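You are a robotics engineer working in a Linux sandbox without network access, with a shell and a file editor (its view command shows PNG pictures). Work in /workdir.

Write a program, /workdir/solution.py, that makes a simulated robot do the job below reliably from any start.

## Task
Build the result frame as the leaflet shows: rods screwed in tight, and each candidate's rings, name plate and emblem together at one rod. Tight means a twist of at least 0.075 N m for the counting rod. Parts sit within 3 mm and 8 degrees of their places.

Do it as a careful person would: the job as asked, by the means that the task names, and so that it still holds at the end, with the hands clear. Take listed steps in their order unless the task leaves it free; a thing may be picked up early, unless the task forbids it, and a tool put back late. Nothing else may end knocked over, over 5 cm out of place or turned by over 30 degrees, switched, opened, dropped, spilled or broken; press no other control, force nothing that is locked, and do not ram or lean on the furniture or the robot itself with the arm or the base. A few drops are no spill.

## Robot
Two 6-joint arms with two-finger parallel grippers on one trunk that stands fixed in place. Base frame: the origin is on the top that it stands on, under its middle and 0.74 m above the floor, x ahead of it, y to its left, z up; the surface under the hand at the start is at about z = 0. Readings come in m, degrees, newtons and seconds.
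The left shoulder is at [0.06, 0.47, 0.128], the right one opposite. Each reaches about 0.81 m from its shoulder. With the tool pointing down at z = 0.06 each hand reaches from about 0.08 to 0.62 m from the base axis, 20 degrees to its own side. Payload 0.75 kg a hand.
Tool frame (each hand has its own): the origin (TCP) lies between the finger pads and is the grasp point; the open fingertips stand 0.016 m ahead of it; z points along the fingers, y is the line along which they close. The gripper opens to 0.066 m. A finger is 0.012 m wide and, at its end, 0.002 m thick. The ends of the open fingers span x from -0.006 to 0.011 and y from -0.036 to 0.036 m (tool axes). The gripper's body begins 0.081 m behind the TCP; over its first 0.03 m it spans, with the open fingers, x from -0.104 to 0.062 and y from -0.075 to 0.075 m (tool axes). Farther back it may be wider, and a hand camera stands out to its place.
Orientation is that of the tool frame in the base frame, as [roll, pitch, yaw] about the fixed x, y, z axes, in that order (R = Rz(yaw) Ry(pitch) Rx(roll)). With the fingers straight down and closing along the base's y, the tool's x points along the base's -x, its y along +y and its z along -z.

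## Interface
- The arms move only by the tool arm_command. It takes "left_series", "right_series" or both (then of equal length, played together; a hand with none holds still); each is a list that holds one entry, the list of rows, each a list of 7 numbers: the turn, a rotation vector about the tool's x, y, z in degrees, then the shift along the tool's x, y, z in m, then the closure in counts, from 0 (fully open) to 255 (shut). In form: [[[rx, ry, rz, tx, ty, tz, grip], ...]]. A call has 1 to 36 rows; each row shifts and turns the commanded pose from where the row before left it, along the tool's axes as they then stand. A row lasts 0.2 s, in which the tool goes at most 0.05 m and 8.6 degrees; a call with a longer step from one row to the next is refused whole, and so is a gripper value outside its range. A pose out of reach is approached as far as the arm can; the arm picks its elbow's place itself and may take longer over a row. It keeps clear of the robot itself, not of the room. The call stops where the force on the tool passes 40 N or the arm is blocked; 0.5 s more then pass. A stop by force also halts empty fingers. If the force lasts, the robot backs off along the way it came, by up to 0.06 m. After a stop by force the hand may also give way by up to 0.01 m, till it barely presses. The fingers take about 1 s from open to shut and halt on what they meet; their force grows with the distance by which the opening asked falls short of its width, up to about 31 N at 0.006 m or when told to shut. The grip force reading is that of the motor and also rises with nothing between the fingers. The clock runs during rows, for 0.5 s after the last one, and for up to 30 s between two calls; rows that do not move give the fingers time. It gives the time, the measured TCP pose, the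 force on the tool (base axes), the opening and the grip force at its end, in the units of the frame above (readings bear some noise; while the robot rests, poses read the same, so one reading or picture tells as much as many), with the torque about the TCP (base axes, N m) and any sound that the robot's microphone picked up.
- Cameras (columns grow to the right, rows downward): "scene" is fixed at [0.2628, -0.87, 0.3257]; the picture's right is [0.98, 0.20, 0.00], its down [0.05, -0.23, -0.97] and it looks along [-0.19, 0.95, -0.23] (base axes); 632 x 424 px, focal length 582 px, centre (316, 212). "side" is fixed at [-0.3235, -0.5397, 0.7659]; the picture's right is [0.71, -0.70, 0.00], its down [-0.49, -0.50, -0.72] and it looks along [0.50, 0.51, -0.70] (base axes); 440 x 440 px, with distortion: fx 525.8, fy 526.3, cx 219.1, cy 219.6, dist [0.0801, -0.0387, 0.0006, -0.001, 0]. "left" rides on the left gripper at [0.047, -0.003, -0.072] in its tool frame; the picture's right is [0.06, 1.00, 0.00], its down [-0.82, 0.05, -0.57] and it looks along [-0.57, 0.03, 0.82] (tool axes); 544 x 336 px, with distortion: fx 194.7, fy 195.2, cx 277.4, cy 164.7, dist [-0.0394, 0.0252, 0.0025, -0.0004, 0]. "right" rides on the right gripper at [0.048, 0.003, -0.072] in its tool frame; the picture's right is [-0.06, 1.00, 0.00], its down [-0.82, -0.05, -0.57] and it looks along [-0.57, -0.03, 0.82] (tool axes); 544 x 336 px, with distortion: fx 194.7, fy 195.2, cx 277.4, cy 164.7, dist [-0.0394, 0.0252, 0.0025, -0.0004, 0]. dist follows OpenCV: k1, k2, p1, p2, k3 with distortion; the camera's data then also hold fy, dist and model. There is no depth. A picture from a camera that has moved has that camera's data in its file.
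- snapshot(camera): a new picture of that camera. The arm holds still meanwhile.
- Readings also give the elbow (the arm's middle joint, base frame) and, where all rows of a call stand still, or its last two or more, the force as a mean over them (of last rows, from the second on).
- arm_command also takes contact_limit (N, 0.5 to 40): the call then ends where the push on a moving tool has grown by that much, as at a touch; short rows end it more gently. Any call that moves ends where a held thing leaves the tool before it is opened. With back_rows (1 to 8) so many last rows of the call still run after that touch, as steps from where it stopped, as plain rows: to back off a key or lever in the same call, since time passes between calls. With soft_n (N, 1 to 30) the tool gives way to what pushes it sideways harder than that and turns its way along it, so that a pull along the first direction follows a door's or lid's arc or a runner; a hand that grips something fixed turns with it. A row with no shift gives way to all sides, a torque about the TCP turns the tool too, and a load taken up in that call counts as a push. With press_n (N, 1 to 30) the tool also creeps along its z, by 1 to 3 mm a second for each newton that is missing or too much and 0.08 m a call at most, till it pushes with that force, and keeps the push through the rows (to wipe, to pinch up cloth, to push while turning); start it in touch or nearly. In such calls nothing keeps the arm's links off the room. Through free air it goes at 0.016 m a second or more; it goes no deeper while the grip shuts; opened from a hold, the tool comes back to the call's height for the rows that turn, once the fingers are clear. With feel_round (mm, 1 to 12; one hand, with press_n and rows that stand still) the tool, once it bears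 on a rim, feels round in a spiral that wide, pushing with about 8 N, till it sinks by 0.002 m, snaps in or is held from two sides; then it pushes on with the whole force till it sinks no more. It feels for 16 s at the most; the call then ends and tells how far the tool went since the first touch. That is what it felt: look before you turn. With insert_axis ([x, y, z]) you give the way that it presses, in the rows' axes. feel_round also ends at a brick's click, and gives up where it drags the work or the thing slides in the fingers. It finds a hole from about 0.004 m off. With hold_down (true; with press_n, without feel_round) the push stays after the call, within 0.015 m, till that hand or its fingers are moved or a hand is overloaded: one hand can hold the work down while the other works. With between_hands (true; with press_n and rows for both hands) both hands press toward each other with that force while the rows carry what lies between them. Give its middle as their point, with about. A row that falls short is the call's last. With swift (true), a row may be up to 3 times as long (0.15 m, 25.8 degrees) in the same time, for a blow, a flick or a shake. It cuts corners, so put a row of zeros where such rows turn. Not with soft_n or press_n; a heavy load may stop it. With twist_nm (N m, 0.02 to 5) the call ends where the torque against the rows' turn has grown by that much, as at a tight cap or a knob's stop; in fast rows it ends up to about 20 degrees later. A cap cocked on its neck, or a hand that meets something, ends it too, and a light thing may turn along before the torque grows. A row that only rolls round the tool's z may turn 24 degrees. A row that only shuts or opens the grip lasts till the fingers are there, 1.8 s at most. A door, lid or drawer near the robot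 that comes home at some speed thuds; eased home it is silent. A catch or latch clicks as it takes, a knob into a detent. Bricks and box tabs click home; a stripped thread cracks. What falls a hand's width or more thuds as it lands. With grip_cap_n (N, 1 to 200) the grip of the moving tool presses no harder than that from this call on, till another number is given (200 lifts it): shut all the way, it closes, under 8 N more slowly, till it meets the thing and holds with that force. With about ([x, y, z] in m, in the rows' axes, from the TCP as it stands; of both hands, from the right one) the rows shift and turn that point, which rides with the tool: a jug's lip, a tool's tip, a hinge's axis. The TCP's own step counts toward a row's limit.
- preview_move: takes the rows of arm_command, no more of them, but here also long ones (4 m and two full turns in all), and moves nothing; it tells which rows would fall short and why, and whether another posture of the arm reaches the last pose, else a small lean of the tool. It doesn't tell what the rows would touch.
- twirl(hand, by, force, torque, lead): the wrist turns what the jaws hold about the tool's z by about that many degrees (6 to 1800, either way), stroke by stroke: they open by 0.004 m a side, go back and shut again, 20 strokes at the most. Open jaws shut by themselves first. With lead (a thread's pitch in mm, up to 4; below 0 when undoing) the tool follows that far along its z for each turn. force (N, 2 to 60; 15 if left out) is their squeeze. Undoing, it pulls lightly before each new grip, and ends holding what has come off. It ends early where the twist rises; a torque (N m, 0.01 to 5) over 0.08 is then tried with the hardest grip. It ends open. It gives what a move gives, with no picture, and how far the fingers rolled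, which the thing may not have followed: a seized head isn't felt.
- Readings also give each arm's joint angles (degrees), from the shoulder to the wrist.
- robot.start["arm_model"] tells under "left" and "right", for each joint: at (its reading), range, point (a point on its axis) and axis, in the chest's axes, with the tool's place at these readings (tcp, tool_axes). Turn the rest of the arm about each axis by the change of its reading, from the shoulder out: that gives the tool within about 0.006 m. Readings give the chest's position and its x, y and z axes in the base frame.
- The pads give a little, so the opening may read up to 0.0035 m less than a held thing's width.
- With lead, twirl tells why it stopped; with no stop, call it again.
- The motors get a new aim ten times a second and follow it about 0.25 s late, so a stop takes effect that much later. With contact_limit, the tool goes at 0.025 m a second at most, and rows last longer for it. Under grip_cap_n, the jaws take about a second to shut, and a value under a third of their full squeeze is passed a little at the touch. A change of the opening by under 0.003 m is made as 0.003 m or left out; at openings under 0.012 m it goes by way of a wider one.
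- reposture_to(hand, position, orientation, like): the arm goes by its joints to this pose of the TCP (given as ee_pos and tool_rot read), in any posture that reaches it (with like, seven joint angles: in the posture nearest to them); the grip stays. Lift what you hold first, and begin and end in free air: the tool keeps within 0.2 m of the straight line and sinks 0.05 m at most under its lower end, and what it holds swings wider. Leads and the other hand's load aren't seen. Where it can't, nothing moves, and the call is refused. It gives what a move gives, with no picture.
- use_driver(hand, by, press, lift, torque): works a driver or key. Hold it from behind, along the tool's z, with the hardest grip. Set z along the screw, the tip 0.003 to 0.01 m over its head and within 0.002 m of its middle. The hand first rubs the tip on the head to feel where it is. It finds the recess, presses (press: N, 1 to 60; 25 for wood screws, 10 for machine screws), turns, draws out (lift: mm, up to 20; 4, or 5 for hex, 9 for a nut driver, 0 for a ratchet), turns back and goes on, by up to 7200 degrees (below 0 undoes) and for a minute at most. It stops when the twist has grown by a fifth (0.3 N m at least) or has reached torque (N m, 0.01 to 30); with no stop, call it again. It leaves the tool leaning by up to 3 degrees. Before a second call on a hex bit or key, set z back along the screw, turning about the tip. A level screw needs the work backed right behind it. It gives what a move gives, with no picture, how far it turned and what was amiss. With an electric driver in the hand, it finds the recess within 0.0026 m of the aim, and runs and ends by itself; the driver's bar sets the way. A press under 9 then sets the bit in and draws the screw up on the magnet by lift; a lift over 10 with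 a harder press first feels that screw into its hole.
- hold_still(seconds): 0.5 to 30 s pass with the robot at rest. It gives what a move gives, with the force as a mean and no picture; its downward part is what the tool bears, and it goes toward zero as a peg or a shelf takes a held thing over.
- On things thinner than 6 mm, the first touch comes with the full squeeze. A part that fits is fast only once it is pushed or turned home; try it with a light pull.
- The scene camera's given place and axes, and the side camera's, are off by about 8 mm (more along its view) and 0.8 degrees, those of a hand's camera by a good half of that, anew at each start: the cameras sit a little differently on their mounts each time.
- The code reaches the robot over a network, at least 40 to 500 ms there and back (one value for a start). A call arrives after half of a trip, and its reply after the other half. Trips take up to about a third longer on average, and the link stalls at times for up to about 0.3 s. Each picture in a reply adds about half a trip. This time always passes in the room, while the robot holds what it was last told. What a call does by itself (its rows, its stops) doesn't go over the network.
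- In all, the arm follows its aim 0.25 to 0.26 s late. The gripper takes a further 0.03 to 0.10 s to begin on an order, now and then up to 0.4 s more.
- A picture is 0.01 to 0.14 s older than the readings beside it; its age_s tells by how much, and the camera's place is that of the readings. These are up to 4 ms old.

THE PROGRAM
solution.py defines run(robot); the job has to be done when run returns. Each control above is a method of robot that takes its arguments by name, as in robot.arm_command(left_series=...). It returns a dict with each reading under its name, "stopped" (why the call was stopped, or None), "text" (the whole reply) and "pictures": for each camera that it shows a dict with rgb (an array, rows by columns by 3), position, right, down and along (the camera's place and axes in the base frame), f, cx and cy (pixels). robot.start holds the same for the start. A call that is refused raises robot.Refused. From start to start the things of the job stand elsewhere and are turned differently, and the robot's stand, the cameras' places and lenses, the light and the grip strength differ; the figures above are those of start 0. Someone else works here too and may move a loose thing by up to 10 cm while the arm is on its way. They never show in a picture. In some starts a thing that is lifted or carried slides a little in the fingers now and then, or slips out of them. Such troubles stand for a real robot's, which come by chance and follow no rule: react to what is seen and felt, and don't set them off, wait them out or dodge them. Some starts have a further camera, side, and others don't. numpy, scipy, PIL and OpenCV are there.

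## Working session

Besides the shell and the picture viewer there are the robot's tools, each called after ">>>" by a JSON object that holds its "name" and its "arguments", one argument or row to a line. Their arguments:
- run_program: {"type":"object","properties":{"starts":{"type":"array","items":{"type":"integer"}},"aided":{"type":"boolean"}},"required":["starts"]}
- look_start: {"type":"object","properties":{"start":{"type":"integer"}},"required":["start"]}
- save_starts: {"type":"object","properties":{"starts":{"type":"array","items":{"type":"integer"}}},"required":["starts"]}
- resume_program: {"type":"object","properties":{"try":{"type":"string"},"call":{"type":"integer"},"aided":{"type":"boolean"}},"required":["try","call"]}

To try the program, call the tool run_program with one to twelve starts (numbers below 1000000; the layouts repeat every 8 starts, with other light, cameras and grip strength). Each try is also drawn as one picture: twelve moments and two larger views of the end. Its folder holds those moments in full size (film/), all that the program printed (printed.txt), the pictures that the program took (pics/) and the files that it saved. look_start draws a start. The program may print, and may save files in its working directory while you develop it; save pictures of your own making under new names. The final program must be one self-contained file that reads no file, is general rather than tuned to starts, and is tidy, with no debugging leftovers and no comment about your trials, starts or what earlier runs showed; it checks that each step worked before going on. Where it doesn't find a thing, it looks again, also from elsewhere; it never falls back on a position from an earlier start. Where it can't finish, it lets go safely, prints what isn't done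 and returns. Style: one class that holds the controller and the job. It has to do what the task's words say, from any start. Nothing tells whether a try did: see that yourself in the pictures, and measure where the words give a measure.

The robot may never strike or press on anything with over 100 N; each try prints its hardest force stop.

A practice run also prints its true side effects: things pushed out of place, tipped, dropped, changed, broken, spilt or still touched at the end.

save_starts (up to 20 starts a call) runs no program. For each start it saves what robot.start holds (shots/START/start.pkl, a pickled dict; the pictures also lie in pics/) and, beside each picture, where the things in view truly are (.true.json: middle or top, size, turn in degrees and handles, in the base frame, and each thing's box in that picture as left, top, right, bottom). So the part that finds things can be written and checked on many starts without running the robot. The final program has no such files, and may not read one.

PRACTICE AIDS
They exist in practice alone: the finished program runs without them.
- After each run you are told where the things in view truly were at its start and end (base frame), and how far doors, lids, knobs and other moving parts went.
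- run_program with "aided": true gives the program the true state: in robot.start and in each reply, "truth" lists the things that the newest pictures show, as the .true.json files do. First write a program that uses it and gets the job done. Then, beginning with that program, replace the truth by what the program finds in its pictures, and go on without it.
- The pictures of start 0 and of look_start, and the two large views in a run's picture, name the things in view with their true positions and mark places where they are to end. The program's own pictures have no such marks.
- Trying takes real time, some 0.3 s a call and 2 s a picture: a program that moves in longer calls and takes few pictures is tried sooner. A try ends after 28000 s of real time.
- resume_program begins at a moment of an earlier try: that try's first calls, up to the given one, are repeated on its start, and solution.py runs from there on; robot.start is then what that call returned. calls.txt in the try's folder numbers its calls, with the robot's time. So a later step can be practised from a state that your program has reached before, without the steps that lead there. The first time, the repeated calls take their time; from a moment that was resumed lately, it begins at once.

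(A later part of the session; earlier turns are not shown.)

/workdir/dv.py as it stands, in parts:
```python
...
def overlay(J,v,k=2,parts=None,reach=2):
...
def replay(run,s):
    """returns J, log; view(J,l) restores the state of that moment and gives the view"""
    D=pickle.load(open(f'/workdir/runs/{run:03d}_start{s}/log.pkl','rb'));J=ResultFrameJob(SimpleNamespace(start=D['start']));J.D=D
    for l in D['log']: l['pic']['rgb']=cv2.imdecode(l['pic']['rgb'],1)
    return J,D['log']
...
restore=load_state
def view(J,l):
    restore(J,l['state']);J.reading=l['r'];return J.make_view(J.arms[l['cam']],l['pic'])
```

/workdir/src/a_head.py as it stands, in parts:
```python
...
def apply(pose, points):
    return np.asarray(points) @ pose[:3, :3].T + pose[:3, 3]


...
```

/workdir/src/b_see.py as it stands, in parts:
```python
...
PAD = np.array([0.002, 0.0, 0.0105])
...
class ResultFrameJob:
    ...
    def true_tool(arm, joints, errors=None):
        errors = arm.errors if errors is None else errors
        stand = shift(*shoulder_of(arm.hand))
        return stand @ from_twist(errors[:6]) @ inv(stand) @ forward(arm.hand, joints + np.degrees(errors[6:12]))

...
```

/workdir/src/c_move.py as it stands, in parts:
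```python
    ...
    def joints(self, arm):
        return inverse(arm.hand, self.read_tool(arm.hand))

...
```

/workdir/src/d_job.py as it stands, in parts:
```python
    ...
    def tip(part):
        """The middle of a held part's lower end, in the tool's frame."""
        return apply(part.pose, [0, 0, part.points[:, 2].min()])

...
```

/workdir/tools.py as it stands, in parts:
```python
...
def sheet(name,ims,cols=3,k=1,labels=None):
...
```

```bash
cd /workdir && python sm.py 17
```

```text
start0 2 2 11| done 2 cpu 26.0 sim 710.2 pics 56 
    screw 7 75 0.08 0.023 [0.1 0.1] ; 7 75 0.11 0.022 [0.1 0.1 0.1 0.1 0.1]
    [2] #44 held 0.92 [2.4 0.1 -0.7 0.2 0.3 0 ] WARN slid
    [2] #45 held 0.77 [1.8 0.3 -0.9 -0.2 1.4 0 ] WARN slid
    [2] #54 rod FAIL 0.22
    [2] NOT DONE rod
start1 2 2 2| 1 1 1 2 0| done 7 cpu 44.3 sim 1012.8 pics 96 
    screw 7 45 0.07 0.021 [0.1 0.1] ; 7 165 0.11 0.022 [0 0.1 0.1 0.1] ; 3 285 0.105 0.024 [0 0 0 0 0.]
    [7] #67 ring FAIL 0.00
    [7] SEARCH yellow ring False 14 pics False
    [7] pick FAILED 0.057
    [7] SEARCH yellow ring False 14 pics False
    [7] NOT DONE yellow ring
start2 2 2 2| 4 1 2 1 1| 1 1 1| 1 2| 5 done 13 cpu 49.4 sim 1359.0 pics 95 
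    screw 7 75 0.12 0.026 [0.1 0.1] ; 7 75 0.09 0.022 [0.1 0.1] ; 7 75 0.09 0.028 [0.1 0.1]
    [0] #15 held 0.82 [-0.7 -0.4 1. 0.1 -3.6 0 ] WARN slid
    [1] #29 rod FAIL 0.44
    [1] #31 base FAIL 0.49
    [2] #41 held 0.64 [1.7 -0.5 2.2 0.1 0.4 0 ] WARN slid
    [13] #89 held 0.44 [-0.5 -0.3 2.8 0 0.1 -0.1] WARN slid
    [13] #90 held 0.31 [7.6 0 -8.2 0 0.3 0 ] WARN slid
    [13] #92 held 0.43 [-6.7 0.1 -2.4 0 -5.7 0 ] WARN slid
    [13] #93 held 0.37 [2.4 -0.8 0.2 -0.1 -13.5 -0.2] WARN slid
    [13] #94 held 0.56 [0.6 -0.4 -2.3 0 -6.5 -0.1] WARN slid
    [13]ValueError: max() iterable argument is empty
start4 2 3 2| 1 1 1 1 2| 1 1 1| 1 9| 3 2 10| 1| 9 1 5 done 20 cpu 60.8 sim 1850.6 pics 139 
    screw 5 285 0.09 0.024 [0 0 0 0 0.] ; 7 105 0.12 0.023 [0.1 0.1] ; 7 75 0.12 0.026 [0.1 0.1]
    [1] #30 held 0.90 [2.1 0.1 -0.3 -0.2 2.2 0 ] WARN slid
    [2] #43 held 0.93 [5.3 0 -0.1 0 1.8 0 ] WARN slid
    [5] #62 held 0.82 [-0.4 -0.3 4. 0 3.2 0 ] WARN slid
    [12] #85 held 0.94 [0.5 -0.2 -0.7 0 4.8 0 ] WARN slid
    [12] #87 held 0.92 [0.5 -0.1 -0.3 0 3.5 0 ] WARN slid
    [12] #89 held 0.94 [0.5 0 -0.3 0 4.3 0 ] WARN slid
    [12] #90 held 0.94 [0.4 0 -0.4 0 3.4 0 ] WARN slid
    [13] #95 held 0.62 [2.5 0 4.9 0 7.4 0 ] WARN slid
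    [13] #96 held 0.85 [-3.4 0.1 -0.5 0 -8.4 -0.1] WARN slid
    [18] #130 held 0.74 [-4.9 0 -2. 0 -7.4 0 ] WARN slid
    [19] #134 held 0.49 [-5.5 0.1 -2.3 0 -9.5 0 ] WARN slid
    [19] #135 held 0.78 [5.4 0 1.2 0 9.4 0 ] WARN slid
start5 2 3 5| 1 3 1 1p2 1p2| 1 1 9| 2 2| 10 done 13 cpu 56.2 sim 1630.0 pics 114 
    screw 7 75 0.09 0.024 [0.1 0.1] ; 7 75 0.08 0.023 [0.1 0.1] ; 7 75 0.08 0.025 [0.1 0.1]
    [0] #15 held 0.80 [-1.7 0.1 0 -0.2 -1.3 0.1] WARN slid
    [1] #29 held 0.73 [4.4 -0.1 -1.2 0.1 4.1 0 ] WARN slid
    [6] #68 ring FAIL 0.00
    [6] SEARCH yellow ring True 1 pics (array([317.2, 368.9, 0 ]), 0)
    [6] pick FAILED 0.057
    [7] #73 ring FAIL 0.00
    [7] SEARCH yellow ring True 1 pics (array([251.4, 412.2, 0 ]), 0)
    [7] pick FAILED 0.057
    [10] #85 held 0.79 [-1.6 -0.1 1.8 0 6. 0 ] WARN slid
    [10] #86 held 0.88 [1.6 -0.3 -1.7 0 -2.6 0 ] WARN slid
    [10] #92 held 0.88 [-0.3 0 -1.1 0 -4.9 0 ] WARN slid
    [13] #107 held 0.82 [5.6 0 -1.5 0 8.6 0 ] WARN slid
start6 2 3 7| 4 1 1 1 2| 1 1 1| 2 2| 10 done 13 cpu 52.2 sim 1448.1 pics 109 
    screw 7 105 0.08 0.03 [0.1 0.1] ; 7 45 0.09 0.026 [0.1 0.1 0 0.1 0.1] ; 7 75 0.11 0.019 [0.1 0.1]
    [1] #29 held 0.81 [6.1 0 -0.9 0 5.4 0 ] WARN slid
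    [2] #45 held 0.76 [4.6 -0.3 -1. 0.1 1. 0 ] WARN slid
    [2] #46 held 0.79 [6.1 -0.1 -0.7 -0.1 5.9 0 ] WARN slid
    [2] #48 held 0.93 [5.2 0.1 -0.3 0 5.1 0 ] WARN slid
    [2] lowered FAIL [0 2.9 3.5] 10.7
    [2] lowered FAIL [1.1 3.6 3.1] 10.7
    [2] #50 held 0.84 [1.8 -0.2 -2.5 0.1 3.1 0 ] WARN slid
    [7] #78 held 0.78 [0.3 -0.4 2.1 0.1 2.7 0 ] WARN slid
    [13] #100 held 0.35 [2. 0.5 -3.7 0 3. 0.2] WARN slid
    [13] #104 held 0.62 [0.5 -0.5 2.7 0 3.3 -0.2] WARN slid
    [13] NOT DONE yellow plate
start7 3 4 2| 1 1 1 1 2| 2 7 9| 4 1| 5 5 2| 1| 2 3 1 done 20 cpu 58.9 sim 1839.1 pics 138 
    screw 7 45 0.09 0.021 [0.1 0.1] ; 7 75 0.11 0.023 [0.1 0.1] ; 7 105 0.11 0.027 [0.1 0.1]
    [0] #16 held 0.72 [5. -0.2 -0.5 0.1 3.6 0 ] WARN slid
    [1] #30 held 0.94 [2.2 0 -1. -0.1 1.6 0 ] WARN slid
    [2] #44 held 0.94 [1.4 -0.3 0.8 0.3 1.2 -0.1] WARN slid
    [9] #77 held 0.86 [0.9 -0.2 2.7 0 3.5 0 ] WARN slid
    [17] #128 held 0.76 [1.3 0.1 -0.7 0 2.2 0 ] WARN slid
start9 4 done 0 cpu 19.7 sim 115.3 pics 19 
    screw 
    [0] !! 60 stopped in row 4 (right hand): the force on the tool passed its limit at 40 N (the readi
    [0] #16 held 0.74 [-2.2 0 1.5 0.2 -3.8 0 ] WARN slid
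    [0] #16 base FAIL 0.39
    [0] #17 held 0.67 [-7.1 -0.1 0.6 0 -5.9 0 ] WARN slid
    [0] #17 base FAIL 0.25
    [0] #18 base FAIL 0.44
    [0]ValueError: max() iterable argument is empty
```

```bash
cd /workdir && python sm.py 17 0 2 && python sm.py 17 9 0 && python sm.py 17 1 2 7
```

```text
[2] rod call 464 t 570
 plan right tilt 10 az 56 92 score 19.7 at [329.9 -265.7 16.9] cpu 1.7
 #43 rack 0.91 [-0.7 2.3 0.1 0 0 -0.4]
 #44 held 0.92 [2.4 0.1 -0.7 0.2 0.3 0 ] WARN slid
 #44 base 0.77 [-0.1 0.4 0.3 0 0 0 ]
 press -0.7 n 3 before [-0.2 0.4 3.1] after [0.9 3.6 0.6] w 10.5
 press 0.0 n 2 before [0.2 -0.2 3.5] after [1.4 2.9 -0.1] w 10.5
 #45 held 0.77 [1.8 0.3 -0.9 -0.2 1.4 0 ] WARN slid
 #45 base 0.74 [0 -0.1 0 0 0 0 ]
 press -0.7 n 4 before [-0.4 -0.3 3.7] after [1.9 5.6 0.6] w 10.5
 #46 held 0.67 [0 0 0 0 0 -0.] 
 #46 base 0.67 [-0.1 0 0 0 0 0 ]
 press 0.5 n 2 before [0.3 -0.4 3.3] after [0.2 5.9 -0.6] w 10.5
 #47 held 0.66 [0 0 0 0 0 -0.] 
 #47 base 0.66 [0 0.2 0.1 0 0 0 ]
 press 0.2 n 4 before [0 0.3 4.3] after [-0.4 1.2 -0.3] w 10.5
 #48 held 0.58 [0 0 0 0 0 -0.] 
 #48 base 0.72 [-0.1 0.3 0 0 0 0 ]
 press 0.2 n 4 before [0 -0.1 3.1] after [1. 2.3 -0.2] w 10.5
 #49 held 0.72 [0 0 0 0 0 -0.] 
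 #49 base 0.67 [0.3 -0.3 0 0 0 -0.1]
 press 0.8 n 6 before [-0.1 -0.2 3.6] after [0.4 1. -1. ] w 10.5
 #50 held 0.67 [0 0 0 0 0 0.] 
 #50 base 0.67 [-0.1 -0.2 0 0 0 0 ]
 press 0.9 n 6 before [-0.2 -0.2 4. ] after [0 2.9 -0.9] w 10.5
 #51 held 0.70 [0 0 0 0 0 -0.] 
 #51 base 0.70 [-0.1 0 0 0 0 0 ]
 press 1.2 n 7 before [0.1 0.5 4. ] after [1.2 4.6 -1.3] w 10.5
 #52 held 0.65 [0 0 -0.1 0 0 0 ] 
 #52 base 0.67 [0.1 0 0 0 0 0.1]
 press 1.4 n 4 before [-0.6 -0.1 3.7] after [-0.3 0.3 -1.5] w 10.5
 #53 held 0.64 [0 0 -0.1 0 0 0 ] 
 #53 base 0.70 [-0.1 0.7 0 0 0 0 ]
 press 2.3 n 5 before [0.1 0.2 3.3] after [1.7 3.6 -2.3] w 10.5
 lowered [0.9 1.9 2.2] 10.5
 #54 base 0.86 [0.1 -0.1 -0.1 0 0 0 ]
 #54 rod FAIL 0.22 [0 0 0 0 0 -0.]
 NOT DONE rod
END done 2 cpu 26.0 sim 710.2 pics 56

[0] rod call 30 t 50
 plan right tilt 10 az 95 87 score 19.1 at [262.2 -195.9 17. ] cpu 1.4
 #14 rack 0.94 [-0.1 -0.3 0 0 0 -0.1]
 #15 held 0.88 [0 0 0 0 0 0.] 
 #15 base 0.77 [-0.1 -0.2 0 0 0 0 ]
 press 3.5 n 4 before [0.3 2.9 2.9] after [0.4 2.1 -3.4] w 10.7
 !! 60 stopped in row 4 (right hand): the force on the tool passed its limit at 40 N (the readings are from after the stop); the commanded pose is now
 press 2.9 n 3 before [-1.1 -1.9 4.8] after [0.7 0 -2.9] w 10.7
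 #16 held 0.74 [-2.2 0 1.5 0.2 -3.8 0 ] WARN slid
 #16 base FAIL 0.39 [0 0 0 0 0 -0.]
 press 3.2 n 6 before [0 1.1 2.2] after [0.7 0.8 -1.7] w 10.7
 #17 held 0.67 [-7.1 -0.1 0.6 0 -5.9 0 ] WARN slid
 #17 base FAIL 0.25 [0 0 0 0 0 -0.]
 press -13.8 n 1 before [-1.1 4.1 21.9] after [2.6 10.3 6.7] w 10.7
 #18 held 0.69 [0 0 0 0 0 -0.] 
 #18 base FAIL 0.44 [0 0 0 0 0 -0.]
Traceback (most recent call last):
 File "solution.py", line 1293, in devwrap
 try: f(J)
 ~^^^
 File "solution.py", line 1318, in <lambda>
 def run(robot): devwrap(robot,lambda J:J.build())
 ~~~~~~~^^
 File "solution.py", line 1210, in build
 if not self.fit_part(part, place):
 ~~~~~~~~~~~~~^^^^^^^^^^^^^
 File "solution.py", line 1285, in fit_part
 note(f'[{len(MARKS)-1}]',part.name,'call',CALLS[0],'t',round(s.reading['time']));r=super().fit_part(part,place)
 ~~~~~~~~~~~~~~~~^^^^^^^^^^^^
 File "solution.py", line 1200, in fit_part
 done = self.put_in(part, place @ shift(0, 0, THREAD_LENGTH * MM)) and self.screw(part, place)
 ~~~~~~~~~~~^^^^^^^^^^^^^^^^^^^^^^^^^^^^^^^^^^^^^^^^^^^^^^^
 File "solution.py", line 1123, in put_in
 if not self.insert(arm, part, turned, plan.grasp):
 ~~~~~~~~~~~^^^^^^^^^^^^^^^^^^^^^^^^^^^^^^^
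 File "solution.py", line 1063, in insert
 entered = self.press(arm, part, mouth, [surface + 0.007]) > surface + entry / 2
 ~~~~~~~~~~^^^^^^^^^^^^^^^^^^^^^^^^^^^^^^^^^^^^^
 File "solution.py", line 1262, in press
 n=len(TRACE);r=super().press(arm,part,target,depths);tip=s.tip(part);g=target@inv(part.pose);k=max(i for i in range(n,len(TRACE)) if i==n or (apply(s
 ~~~^^^^^^^^^^^^^^^^^^^^^^^^^^^^^^^^^^^^^^^^^^^^^^^^^^^^^^^^^^^^^^^^^^^^^^^^^^^^^^^^^^^^^^^^^^^^^^^^^^^^^^^^^^
ValueError: max() iterable argument is empty

END done 0 cpu 19.7 sim 115.3 pics 19

[2] rod call 466 t 548
 plan right tilt 10 az 50 88 score 19.6 at [271.1 -316.7 17. ] cpu 1.7
 #42 rack 0.86 [0.8 -0.5 0 0 0 -0.4]
 #43 held 0.95 [0.1 0 0 0 0 0 ] 
 #43 base 0.75 [0.2 0 0 0 0 -0.1]
 press -0.3 n 7 before [-0.1 -0.4 3.4] after [1.1 6.6 0.3] w 10.6
 press 4.6 n 7 before [0.1 0.8 4.8] after [0.5 2.1 -4.6] w 10.6
 lowered [0.4 2.2 -0.1] 10.6
 #44 base 0.86 [0 0 0 0 0 0.3]
 #44 rod 0.65 [-0.1 -0.1 0 0 0 0 ]
 screw 3 285 0.105 0.024 [0 0 0 0 0.]
[7] yellow ring call 760 t 895
 plan left tilt 0 az -4 -19 score 17.1 at [214. 197.5 0 ] cpu 1.9
 #67 ring FAIL 0.00 [0 0 0 0 0 -0.]
 SEARCH yellow ring False 14 pics False
 pick FAILED 0.057
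 SEARCH yellow ring False 14 pics False
 NOT DONE yellow ring
END done 7 cpu 44.3 sim 1012.8 pics 96
```

```bash
cd /workdir && cat tools.py && ls runs/017_start0 runs/017_start0/film | head -40
```

```text
import pickle,cv2,numpy as np,json
def load(s): return pickle.load(open(f'/workdir/shots/{s}/start.pkl','rb'))
def save(name,rgb,k=1):
    im=cv2.resize(rgb,None,fx=k,fy=k,interpolation=cv2.INTER_CUBIC) if k!=1 else rgb
    cv2.imwrite('/workdir/tmp/'+name+'.png',im[:,:,::-1])
def loadlog(run,name='log.pkl'):
    import glob
    return pickle.load(open(glob.glob(f'/workdir/runs/{run:03d}_*/{name}')[0],'rb'))
def sheet(name,ims,cols=3,k=1,labels=None):
    ims=[cv2.resize(i,None,fx=k,fy=k,interpolation=cv2.INTER_CUBIC if k>1 else cv2.INTER_AREA) if k!=1 else i.copy() for i in ims]
    H=max(i.shape[0] for i in ims);W=max(i.shape[1] for i in ims)
    ims=[np.pad(i,((0,H-i.shape[0]),(0,W-i.shape[1]),(0,0))) for i in ims]
    if labels is not None:
        for i,l in zip(ims,labels): cv2.putText(i,str(l),(3,H-6),0,0.55,(255,255,0),1,cv2.LINE_AA)
    while len(ims)%cols: ims.append(np.zeros_like(ims[0]))
    save(name,np.vstack([np.hstack(ims[i:i+cols]) for i in range(0,len(ims),cols)]))
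runs/017_start0:
calls.txt
film
film.png
log.pkl
notes.txt
pics
printed.txt
solution.py

runs/017_start0/film:
00_0s.png
01_30s.png
02_72s.png
03_113s.png
04_139s.png
05_174s.png
06_216s.png
07_270s.png
08_336s.png
09_465s.png
10_581s.png
11_710s.png
```

```bash
cd /workdir && cat > v1.py <<'E'
from dv import *
# usage: v1.py run start k crop idx...
run,s,k=int(sys.argv[1]),int(sys.argv[2]),float(sys.argv[3]);crop=eval(sys.argv[4]);idx=[int(i) for i in sys.argv[5:]]
J,L=replay(run,s);ims=[]
for i in idx:
    v=view(J,L[i]);
    if i+1<len(L):
        st=L[i+1]['state']
        if L[i+1]['tag']==L[i]['tag'] and all((a[1]==b[1]) for a,b in zip(st['parts'],L[i]['state']['parts'])) and os.environ.get('NEXT'): restore(J,st)
    im=overlay(J,v,k) if not os.environ.get('RAW') else cv2.resize(v.rgb,None,fx=k,fy=k,interpolation=cv2.INTER_CUBIC)
    if crop: x0,y0,x1,y1=crop;im=im[int(y0*k):int(y1*k),int(x0*k):int(x1*k)]
    ims.append(im)
sheet('a',ims,int(os.environ.get('COLS',3)),1,idx)
E
NEXT=1 COLS=4 python v1.py 17 0 3 "(220,90,340,250)" 44 45 46 47 48 51 53 54
```

```text
(no output)
```

View /workdir/tmp/a.png

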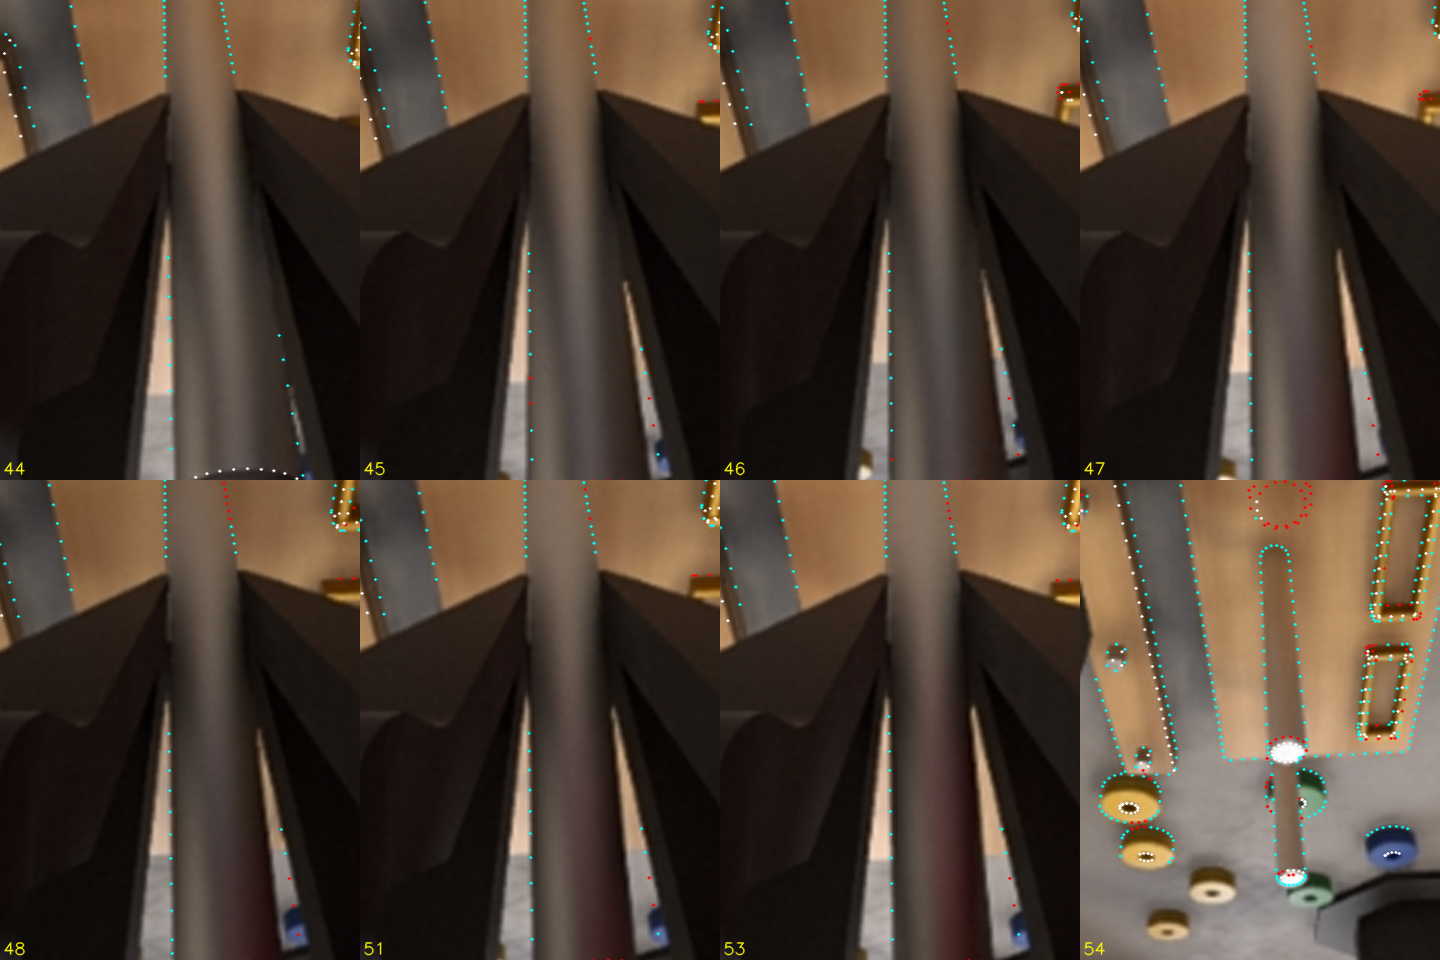

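```bash
cd /workdir && NEXT=1 COLS=4 python v1.py 17 0 5 "(240,30,320,130)" 44 45 46 48 51 53 && cp tmp/a.png tmp/b.png && RAW=1 COLS=2 python v1.py 17 0 1.4 "None" 44 45 53 54
```

```text
(no output)
```

View /workdir/tmp/b.png

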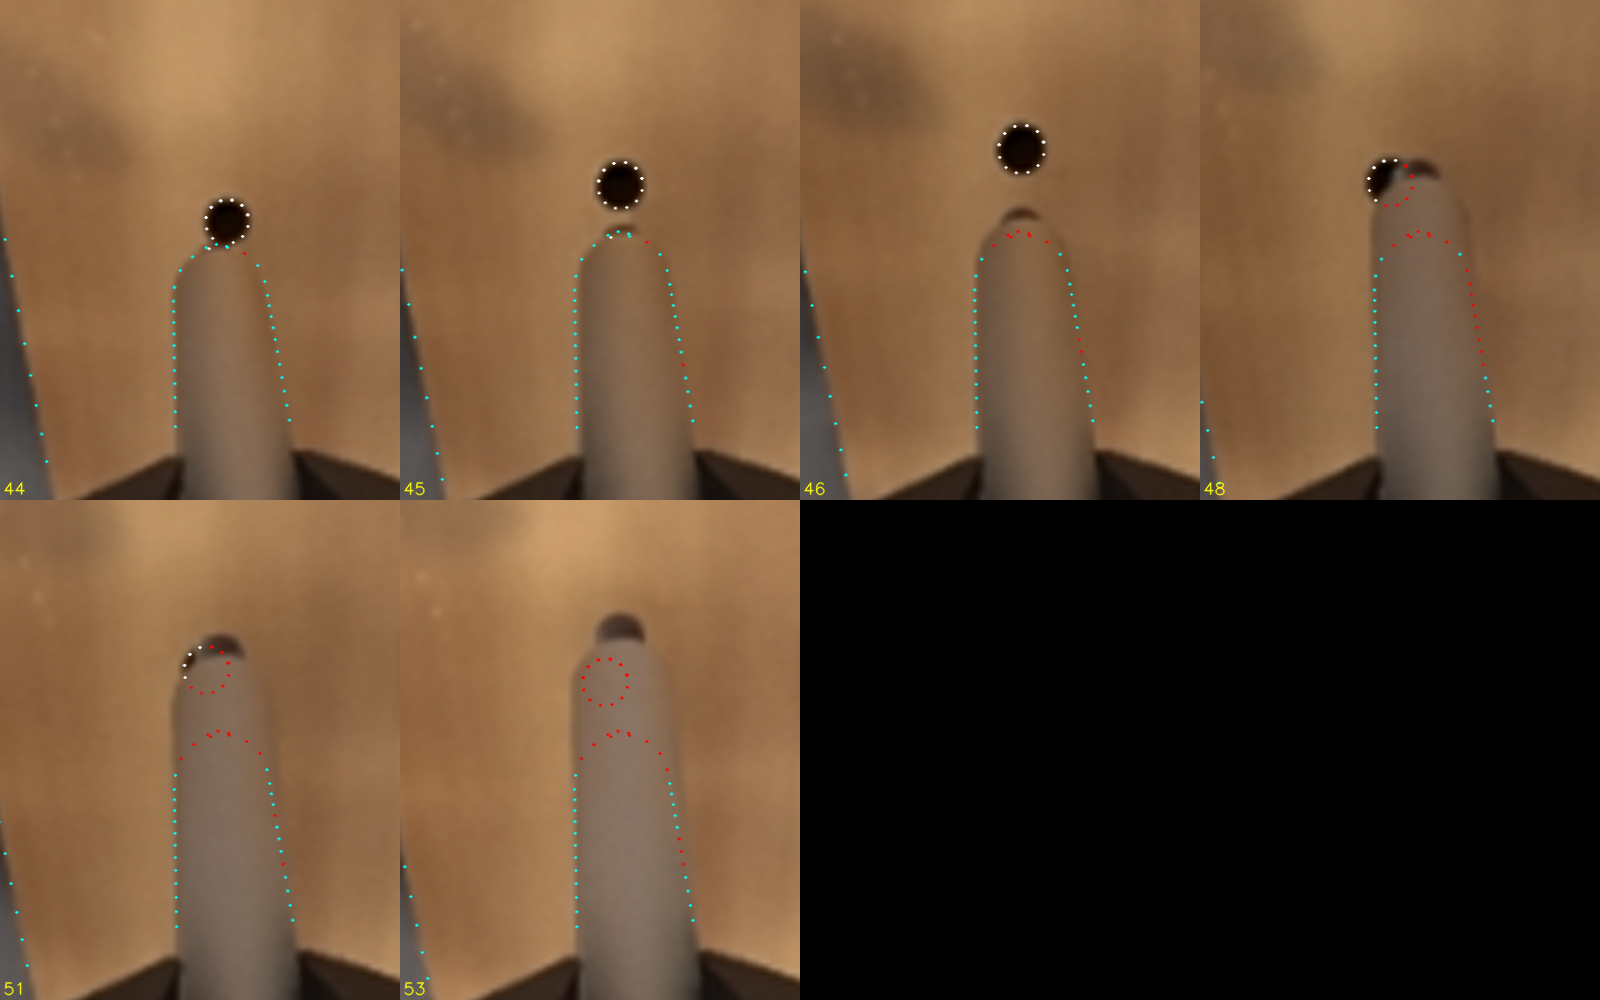

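View /workdir/tmp/a.png

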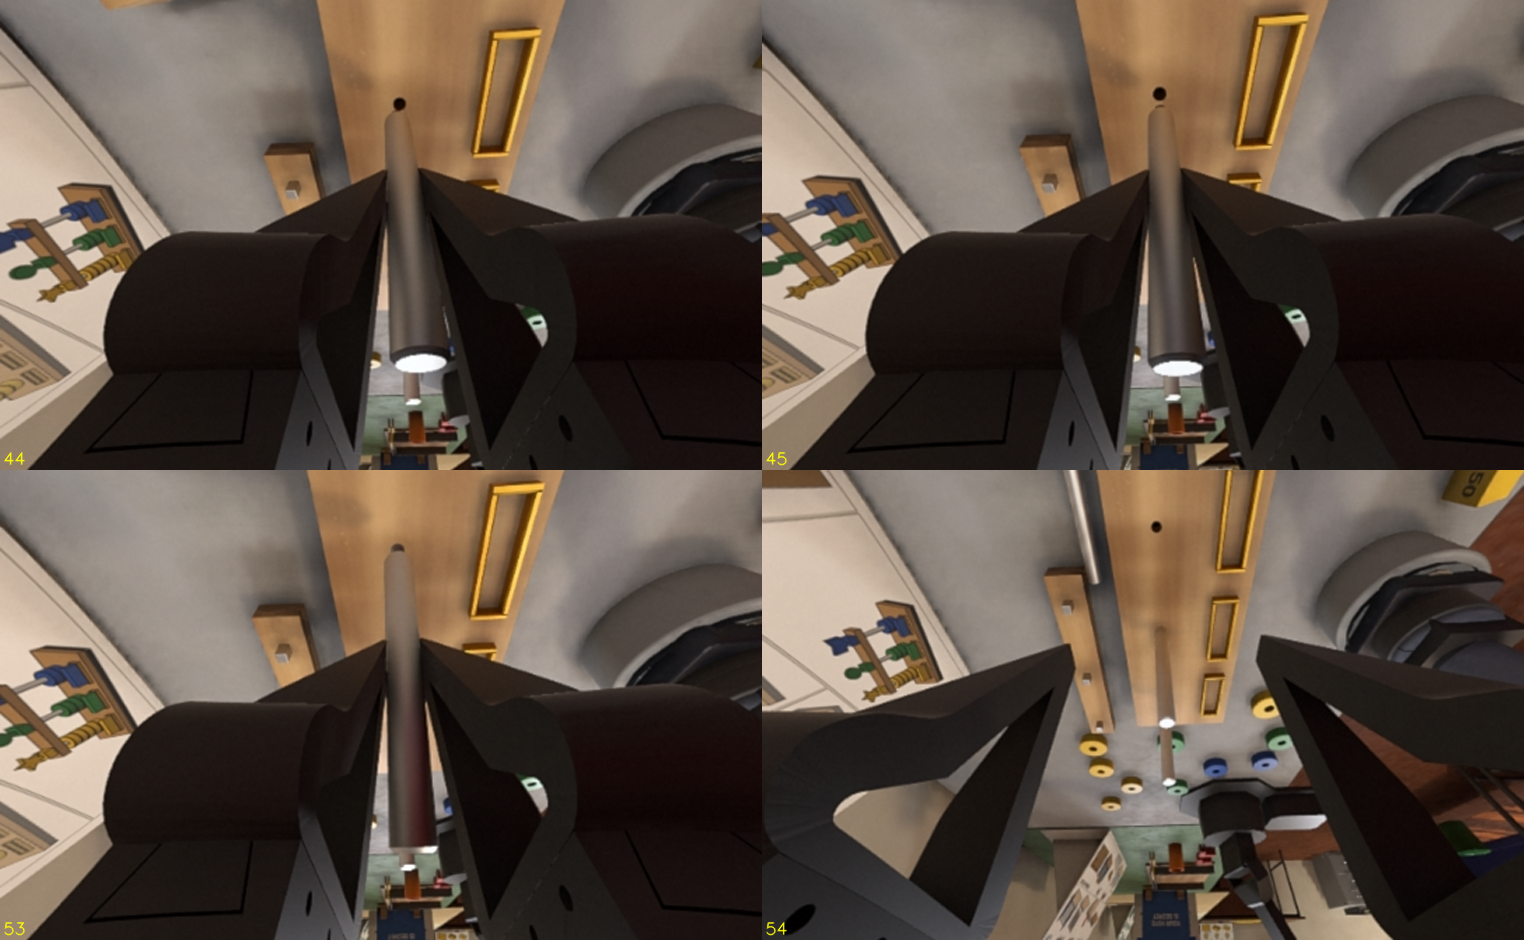

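```bash
cd /workdir && python sm.py 17 4 12 15 17 | grep -v ' base 0' ; python sm.py 17 7 9 10 13 | grep -v ' base 0'
```

```text
[12] blue ring call 897 t 1189
 refused
 refused
 plan left tilt 20 az 124 -72 score 13.9 at [17.8 316.9 0 ] cpu 1.4
 #83 ring 0.91 [0 -0.8 0.1 0 0 0 ]
 #84 held 0.94 [-0.7 -0.1 -0.3 0 -0.1 0 ] 
 press 1.6 n 2 before [-0.1 -0.6 4.5] after [0.5 -2.5 -2.8] w 40.6
 #85 held 0.94 [0.5 -0.2 -0.7 0 4.8 0 ] WARN slid
 press 5.4 n 5 before [0.1 0.1 3.1] after [-0.8 0.4 -5.5] w 40.6
 #86 held 0.92 [0 0 0 0 0 -0.] 
 press 1.2 n 6 before [0.1 0.4 4.2] after [-0.3 -2.3 -0.7] w 40.6
 #87 held 0.92 [0.5 -0.1 -0.3 0 3.5 0 ] WARN slid
 press 4.8 n 3 before [0.2 0.1 4. ] after [0.3 -1.3 -4.6] w 40.6
 #88 held 0.94 [0 0 0 0 0 -0.] 
 press -0.1 n 7 before [0.4 0 5.9] after [-0.2 -3.9 0.4] w 40.2
 #89 held 0.94 [0.5 0 -0.3 0 4.3 0 ] WARN slid
 press 1.3 n 7 before [0.5 0 4.7] after [-1.2 -2.3 -1.2] w 40.2
 #90 held 0.94 [0.4 0 -0.4 0 3.4 0 ] WARN slid
 press 0.9 n 2 before [0.1 -0.3 3.8] after [1. 0.2 -2.3] w 40.2
 #91 held 0.94 [0 0 0 0 0 -0.] 
 press -0.6 n 4 before [0.2 -0.4 3.9] after [3.2 -2.6 1.1] w 40.2
 #92 held 0.92 [0 0 0 0 0 -0.] 
 press 6.6 n 3 before [0.3 0 4.8] after [0 -1.8 -6.5] w 40.2
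 lowered [-0.8 0.1 34.2] 40.2
 #93 ring 0.84 [0.6 0.3 0 0 0 0 ]
[15] blue plate call 1092 t 1453
 plan right tilt -30 az 84 -102 score 13.5 at [-9. -321.3 0 ] cpu 0.4
 #103 plate 0.92 [-1.6 1.2 0 0 0 0.4]
 #104 held 0.93 [-0.1 0 0 0 0 0 ] 
 press 0.7 n 7 before [0.1 0 3.5] after [1.1 3.8 -0.7] w 12.9
 #105 held 0.93 [0 0 0 0 0 0.] 
 press 1.0 n 2 before [0.3 0.3 4. ] after [-0.2 -0.4 -0.9] w 12.9
 #106 held 0.93 [0 0 0 0 0 0.] 
 press 0.8 n 4 before [0.4 0 4.9] after [-1.5 3.5 -0.8] w 12.9
 #107 held 0.93 [0 0 0 0 0 0.] 
 press 0.9 n 7 before [2.1 -0.2 3.5] after [2. 3.3 -0.6] w 12.9
 #108 held 0.93 [0 0 0 0 0 0.] 
 press 0.4 n 5 before [-0.2 -0.1 3.8] after [1.2 2.6 -0.4] w 12.9
 #109 held 0.93 [0 0 0 0 0 0.] 
 press 0.4 n 4 before [0.3 -0.5 3.8] after [1. 0.9 -0.4] w 12.9
 #110 held 0.93 [0 0 0 0 0 0.] 
 press 0.7 n 5 before [0.1 0.3 4.4] after [0.8 1.8 -0.7] w 12.9
 #111 held 0.93 [0 0 0 0 0 -0.] 
 press 0.3 n 7 before [-0.3 -0.4 3.7] after [0.8 3.3 -0.3] w 12.9
 #112 held 0.93 [0 0 0 0 0 0.] 
 press 0.4 n 3 before [-0.4 -0.2 3.1] after [-0.2 3. -0.4] w 12.9
 #113 held 0.93 [0 0 0 0 0 -0.] 
 press 6.7 n 7 before [0.4 -0.6 3.6] after [0.4 2.8 -6.9] w 12.9
 lowered [-0.5 0.8 -0.3] 12.9
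 #114 plate 0.88 [-0.1 0 0 0 0 0.1]
[17] yellow star call 1230 t 1626
 plan right tilt 20 az 90 78 score 15.9 at [211.9 -161.4 0 ] cpu 0.2
 #118 star 0.87 [-0.7 0.9 0 0 0 0.2]
 #119 held 0.58 [0 0 0 0 0.1 0 ] 
 press 1.0 n 5 before [0.2 0.1 4.5] after [0.4 -0.3 -1. ] w 7.4
 #120 held 0.62 [0 0 0 0 0.1 0 ] 
 press 1.3 n 7 before [0.1 -0.5 3.8] after [-0.2 0.2 -1.3] w 7.4
 #121 held 0.69 [0.1 0 0 0 0.1 0 ] 
 press 1.2 n 3 before [-0.3 -0.2 4.6] after [-0.4 0.6 -1.2] w 7.4
 #122 held 0.71 [0 0 0 0 0.1 0 ] 
 press 1.0 n 5 before [-0.1 -0.4 3.5] after [0.7 0.7 -0.9] w 7.4
 #123 held 0.62 [0 0 0 0 0 0.] 
 press -0.6 n 7 before [0.4 1. 5.4] after [1.7 -0.4 0.7] w 7.4
 #124 held 0.58 [0 0 0 0 0 0.] 
 press 0.8 n 7 before [-0.1 0.3 3.4] after [-0.3 -0.6 -1.1] w 7.4
 #125 held 0.71 [0.1 0 0 0 0 0 ] 
 press -0.8 n 7 before [0 -0.7 3.1] after [-0.2 -1. 0.9] w 7.4
 #126 held 0.40 [0 0 0 0 0 -0.] 
 press -0.7 n 7 before [0.6 -0.4 3.1] after [-0.5 0 0.6] w 7.4
 #127 held 0.64 [0 0 -0.1 0 0.1 0 ] 
 press 10.9 n 7 before [0.4 -0.9 3.8] after [-0.2 -1.3 -11. ] w 7.4
 lowered [-0.9 1.6 0.9] 7.4
 #128 star 0.68 [-0.7 1.4 0.2 0 0 0.1]
[9] green ring call 877 t 1095
 plan left tilt 10 az -34 -9 score 15.4 at [-14.2 111.9 0 ] cpu 2.5
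 #76 ring 0.93 [0 -0.3 0 0 0 0.1]
 #77 held 0.86 [0.9 -0.2 2.7 0 3.5 0 ] WARN slid
 press 1.0 n 5 before [-0.4 -0.2 4.8] after [-0.2 -1.3 -1. ] w 39.8
 #78 held 0.86 [0 0 0 0 0 -0.] 
 press 1.5 n 7 before [-0.1 0.2 4.5] after [-0.5 -0.7 -2.8] w 39.8
 #79 held 0.86 [0 0 0 0 0 -0.] 
 press 0.0 n 7 before [-0.3 -0.5 5.1] after [0.9 -0.9 2.2] w 39.8
 #80 held 0.86 [0 0 0 0 0 -0.] 
 press 5.4 n 2 before [0.1 -0.1 4.3] after [0.8 0 -5.5] w 39.8
 #81 held 0.88 [0 0 0 0 0 -0.] 
 press 0.5 n 5 before [0 0.1 4.8] after [0 0 1.9] w 39.8
 #82 held 0.86 [0 0 0 0 0 -0.] 
 press 0.6 n 1 before [0.4 0.3 4.7] after [0.5 -1.9 -0.7] w 39.8
 #83 held 0.86 [0 0 0 0 0 -0.] 
 press 6.8 n 2 before [-0.2 -0.5 3.2] after [1.4 0.4 -6.8] w 39.8
 lowered [0.2 -0.5 -0.3] 39.8
 #84 ring 0.82 [0 -0.7 0 0 0 0 ]
[10] green ring call 961 t 1202
 plan left tilt 0 az -44 -84 score 16.5 at [205. 338.7 0 ] cpu 1.4
 #85 ring 0.95 [-0.2 -0.4 0.1 0 0 0 ]
 #86 held 0.84 [-0.2 -0.1 -0.1 0 0 0 ] 
 press 1.5 n 3 before [-0.1 0.6 3.3] after [0.9 1. -0.7] w 41.0
 #87 held 0.81 [-0.1 -0.1 0 0 0 0 ] 
 press 1.7 n 2 before [0.2 0.2 4.2] after [0.6 -1.1 -1.4] w 41.0
 #88 held 0.82 [0.1 0 0.2 0 0 0 ] 
 press 2.2 n 2 before [0 0.4 3.6] after [-0.6 -1. -2.3] w 41.0
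 #89 held 0.82 [0 0 0.1 0 0 0 ] 
 press 5.3 n 5 before [0.1 0.4 3.2] after [0.4 0.1 -6. ] w 41.0
 #90 held 0.85 [0 0 0 0 0 -0.] 
 press 1.2 n 3 before [-0.5 0.2 4.2] after [1.7 -1.6 -1.2] w 41.0
 #91 held 0.84 [-0.1 0 0 0 0 0 ] 
 press 2.0 n 2 before [-0.2 -0.2 4.8] after [-1.8 0.4 -0.1] w 41.0
 #92 held 0.85 [0 0 0.1 0 0 0 ] 
 press 1.8 n 7 before [-0.5 0.1 2.8] after [-0.3 -0.6 -1.8] w 41.0
 #93 held 0.87 [0 0 0 0 0 -0.] 
 press 1.1 n 3 before [-0.5 0.2 3.3] after [-0.4 -0.1 1.2] w 41.0
 #94 held 0.86 [0 0 0 0 0 0.] 
 press 5.8 n 4 before [0 -0.4 4.6] after [0 -1.9 -5.2] w 41.0
 lowered [-0.2 -0.3 -0.9] 40.8
 #95 ring 0.90 [0.3 -0.6 0 0 0 0 ]
[13] yellow plate call 1149 t 1425
 plan right tilt 0 az -11 6 score 16.0 at [0.2 -134.9 0 ] cpu 0.8
 #105 plate 0.95 [-0.5 1.2 -0.1 0 0 0.4]
 #106 held 0.83 [0.2 0 0.3 0 -0.1 0 ] 
 press 1.0 n 6 before [0.4 1.6 5.9] after [-0.4 -2.8 -0.9] w 55.1
 #107 held 0.85 [0 0 0.1 0 -0.1 0 ] 
 press 1.4 n 7 before [-0.1 1.5 5.9] after [-0.3 1.1 -1.5] w 55.1
 #108 held 0.80 [-0.1 0 0.1 0 -0.1 0 ] 
 press 0.9 n 4 before [0.1 0.6 3.1] after [0 -1.8 -0.9] w 55.1
 #109 held 0.81 [-0.1 0 0.1 0 -0.1 0 ] 
 press 1.3 n 7 before [0.5 -0.2 3.8] after [1.2 -0.4 -0.9] w 55.1
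 #110 held 0.81 [0 0 0.1 0 -0.1 0 ] 
 press 6.6 n 4 before [0.3 0.1 4.9] after [-0.6 1.9 -5.3] w 55.1
 lowered [-0.4 1.1 -1.1] 55.1
 #111 plate 0.70 [-0.7 0.4 0 0 0 0 ]
```

```bash
cd /workdir && cat > tr.py <<'E'
from dv import *
np.set_printoptions(precision=2,suppress=True,linewidth=200,formatter={'float':lambda x:f'{x:5.2f}'})
run,s,i0,i1=map(int,sys.argv[1:5])
J,L=replay(run,s);T=J.D['trace'];view(J,L[i0]);arm=J.arms[L[i0]['cam']]
def find(i):
    J.reading=L[i]['r'];q=J.joints(arm);return min((k for k in range(len(T)) if T[k][0]==arm.hand),key=lambda k:norm(T[k][7]-q))
a,b=find(i0),find(i1);tip=J.tip(arm.load) if arm.load else PAD
p0=apply(J.true_tool(arm,T[a][7]),tip);print(T[a][7])
for h,q0,c0,s0,qt,c1,s1,q1,r,n in T[a+1:b+1]:
    P=lambda q:(apply(J.true_tool(arm,q),tip)-p0)*1e3
    print('want',(qt-q0)[:5],'got',(q1-q0)[:5],'c-q',(c1-q1)[:5],'tip',P(q1).round(1),'err',(P(q1)-P(qt)).round(1))
E
python tr.py 17 4 104 107
```

```text
[89.13 -0.25 124.56 -13.42 27.53 -156.48]
want [-0.22  1.97  1.53 -1.17 -3.85] got [-0.32  2.20  1.25 -1.07 -3.58] c-q [-0.51  0.50  0.44  1.02 -0.76] tip [ 1.00  1.50 -16.90] err [ 0.70  0.50 -0.50]
want [ 0.10 -0.16  0.12  0.00  0.00] got [ 0.06 -0.00  0.34 -0.92 -0.29] c-q [-0.06 -0.53  0.22  1.94 -0.47] tip [ 1.80  0.50 -18.10] err [ 1.50 -0.50 -1.70]
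want [ 0.04 -0.23 -0.05  0.82  0.00] got [ 0.04 -0.29  0.01  0.60 -0.25] c-q [-0.07 -0.47 -0.53  2.36 -0.22] tip [ 0.40  1.70 -15.90] err [ 0.10  0.70  0.60]
want [ 0.01  0.00  0.10  0.00  0.00] got [-0.01 -0.08  0.14  0.65 -0.07] c-q [-0.05 -0.39  0.13  1.71 -0.15] tip [-0.70  0.90 -16.20] err [-0.90 -0.10  0.30]
want [-0.13  0.07 -0.03  0.00  0.00] got [-0.06  0.03  0.09  0.23 -0.05] c-q [-0.51  0.53 -0.70  1.48 -0.09] tip [-0.60  0.40 -16.90] err [-0.80 -0.60 -0.40]
want [ 0.02  0.03 -0.07 -0.66  0.00] got [ 0.03  0.03 -0.08 -0.25  0.21] c-q [-0.12  0.52 -0.69  0.87 -0.30] tip [-0.20  0.20 -16.90] err [-0.50 -0.80 -0.40]
want [-0.08  0.05 -0.13  0.00  0.00] got [-0.03  0.11 -0.07 -0.31 -0.10] c-q [-0.56  0.46 -0.74  1.18 -0.20] tip [ 0.30  1.00 -17.00] err [ 0.10 -0.00 -0.50]
want [ 0.06  1.26  0.63 -1.32 -1.69] got [ 0.01  0.89  0.24 -1.88 -1.76] c-q [-0.11  0.83  0.35  1.75 -0.14] tip [ 1.40  4.60 -21.20] err [ 1.10  3.60  5.30]
want [ 0.03 -2.55 -1.71  2.43  4.12] got [-0.01 -2.36 -1.85  2.71  4.58] c-q [-0.30 -0.58 -0.67  1.15 -0.29] tip [ 1.50  3.80 -1.70] err [ 0.20 -1.00 -1.40]
want [ 0.03  1.51  1.36 -0.73 -2.38] got [ 0.02  1.11  1.40 -0.98 -2.70] c-q [-0.29  0.70 -0.00  1.20 -0.18] tip [ 0.70  2.70 -13.20] err [ 0.30  1.50  3.30]
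want [ 0.04  0.33  0.15  0.00  0.00] got [-0.05  0.36  0.17  0.17 -0.15] c-q [ 0.00  0.67 -0.02  1.04 -0.02] tip [ 0.70  1.60 -16.60] err [ 0.30  0.30 -0.00]
want [ 0.05  1.33  0.56 -1.12 -1.52] got [ 0.10  0.68  0.31 -1.09 -0.88] c-q [-0.04  1.32  0.23  1.01 -0.66] tip [ 0.70  1.80 -21.50] err [ 0.30  0.50  5.00]
want [ 0.03 -2.53 -1.74  2.20  4.15] got [ 0.14 -2.22 -1.60  2.36  3.76] c-q [-0.43 -0.46 -0.77  1.15  0.08] tip [-1.10  1.00 -3.00] err [-1.40  0.10 -2.40]
want [-0.59  1.63  1.19 -0.66 -2.98] got [-0.29  1.39  1.11 -2.24 -2.90] c-q [-0.93  0.64  0.01  2.53 -0.20] tip [ 2.20  2.30 -14.10] err [ 0.50  1.10  2.50]
want [-0.28  0.25  0.03  1.59  0.00] got [-0.65  0.41  0.01  3.03 -0.11] c-q [-0.56  0.48  0.04  1.29 -0.09] tip [ 2.00  1.10 -17.70] err [ 0.30 -0.10 -1.20]
want [ 0.36 -0.19  0.09 -1.44  0.00] got [ 0.08 -0.08  0.01 -1.53  0.22] c-q [ 0.12 -0.50  0.11  1.17 -0.31] tip [ 4.10  0.60 -17.30] err [ 2.30 -0.60 -0.70]
want [ 0.32 -0.06 -0.05  0.00  0.00] got [ 0.43 -0.21  0.01 -0.68  0.01] c-q [ 0.01 -0.35 -0.64  1.85 -0.32] tip [ 2.10  1.20 -15.60] err [ 0.40  0.00  0.90]
want [-0.25  1.39  0.80  0.00 -2.19] got [-0.14  0.86  0.76  0.12 -2.86] c-q [-0.49  1.05  0.10  1.74  0.35] tip [ 0.30  4.70 -21.40] err [-1.40  3.50  5.20]
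want [ 0.03 -2.57 -1.72  2.14  4.19] got [ 0.07 -2.58 -1.34  2.33  3.89] c-q [-0.15 -0.34 -0.96  1.38  0.10] tip [-0.60  3.30 -2.10] err [-0.90 -1.40 -1.70]
```

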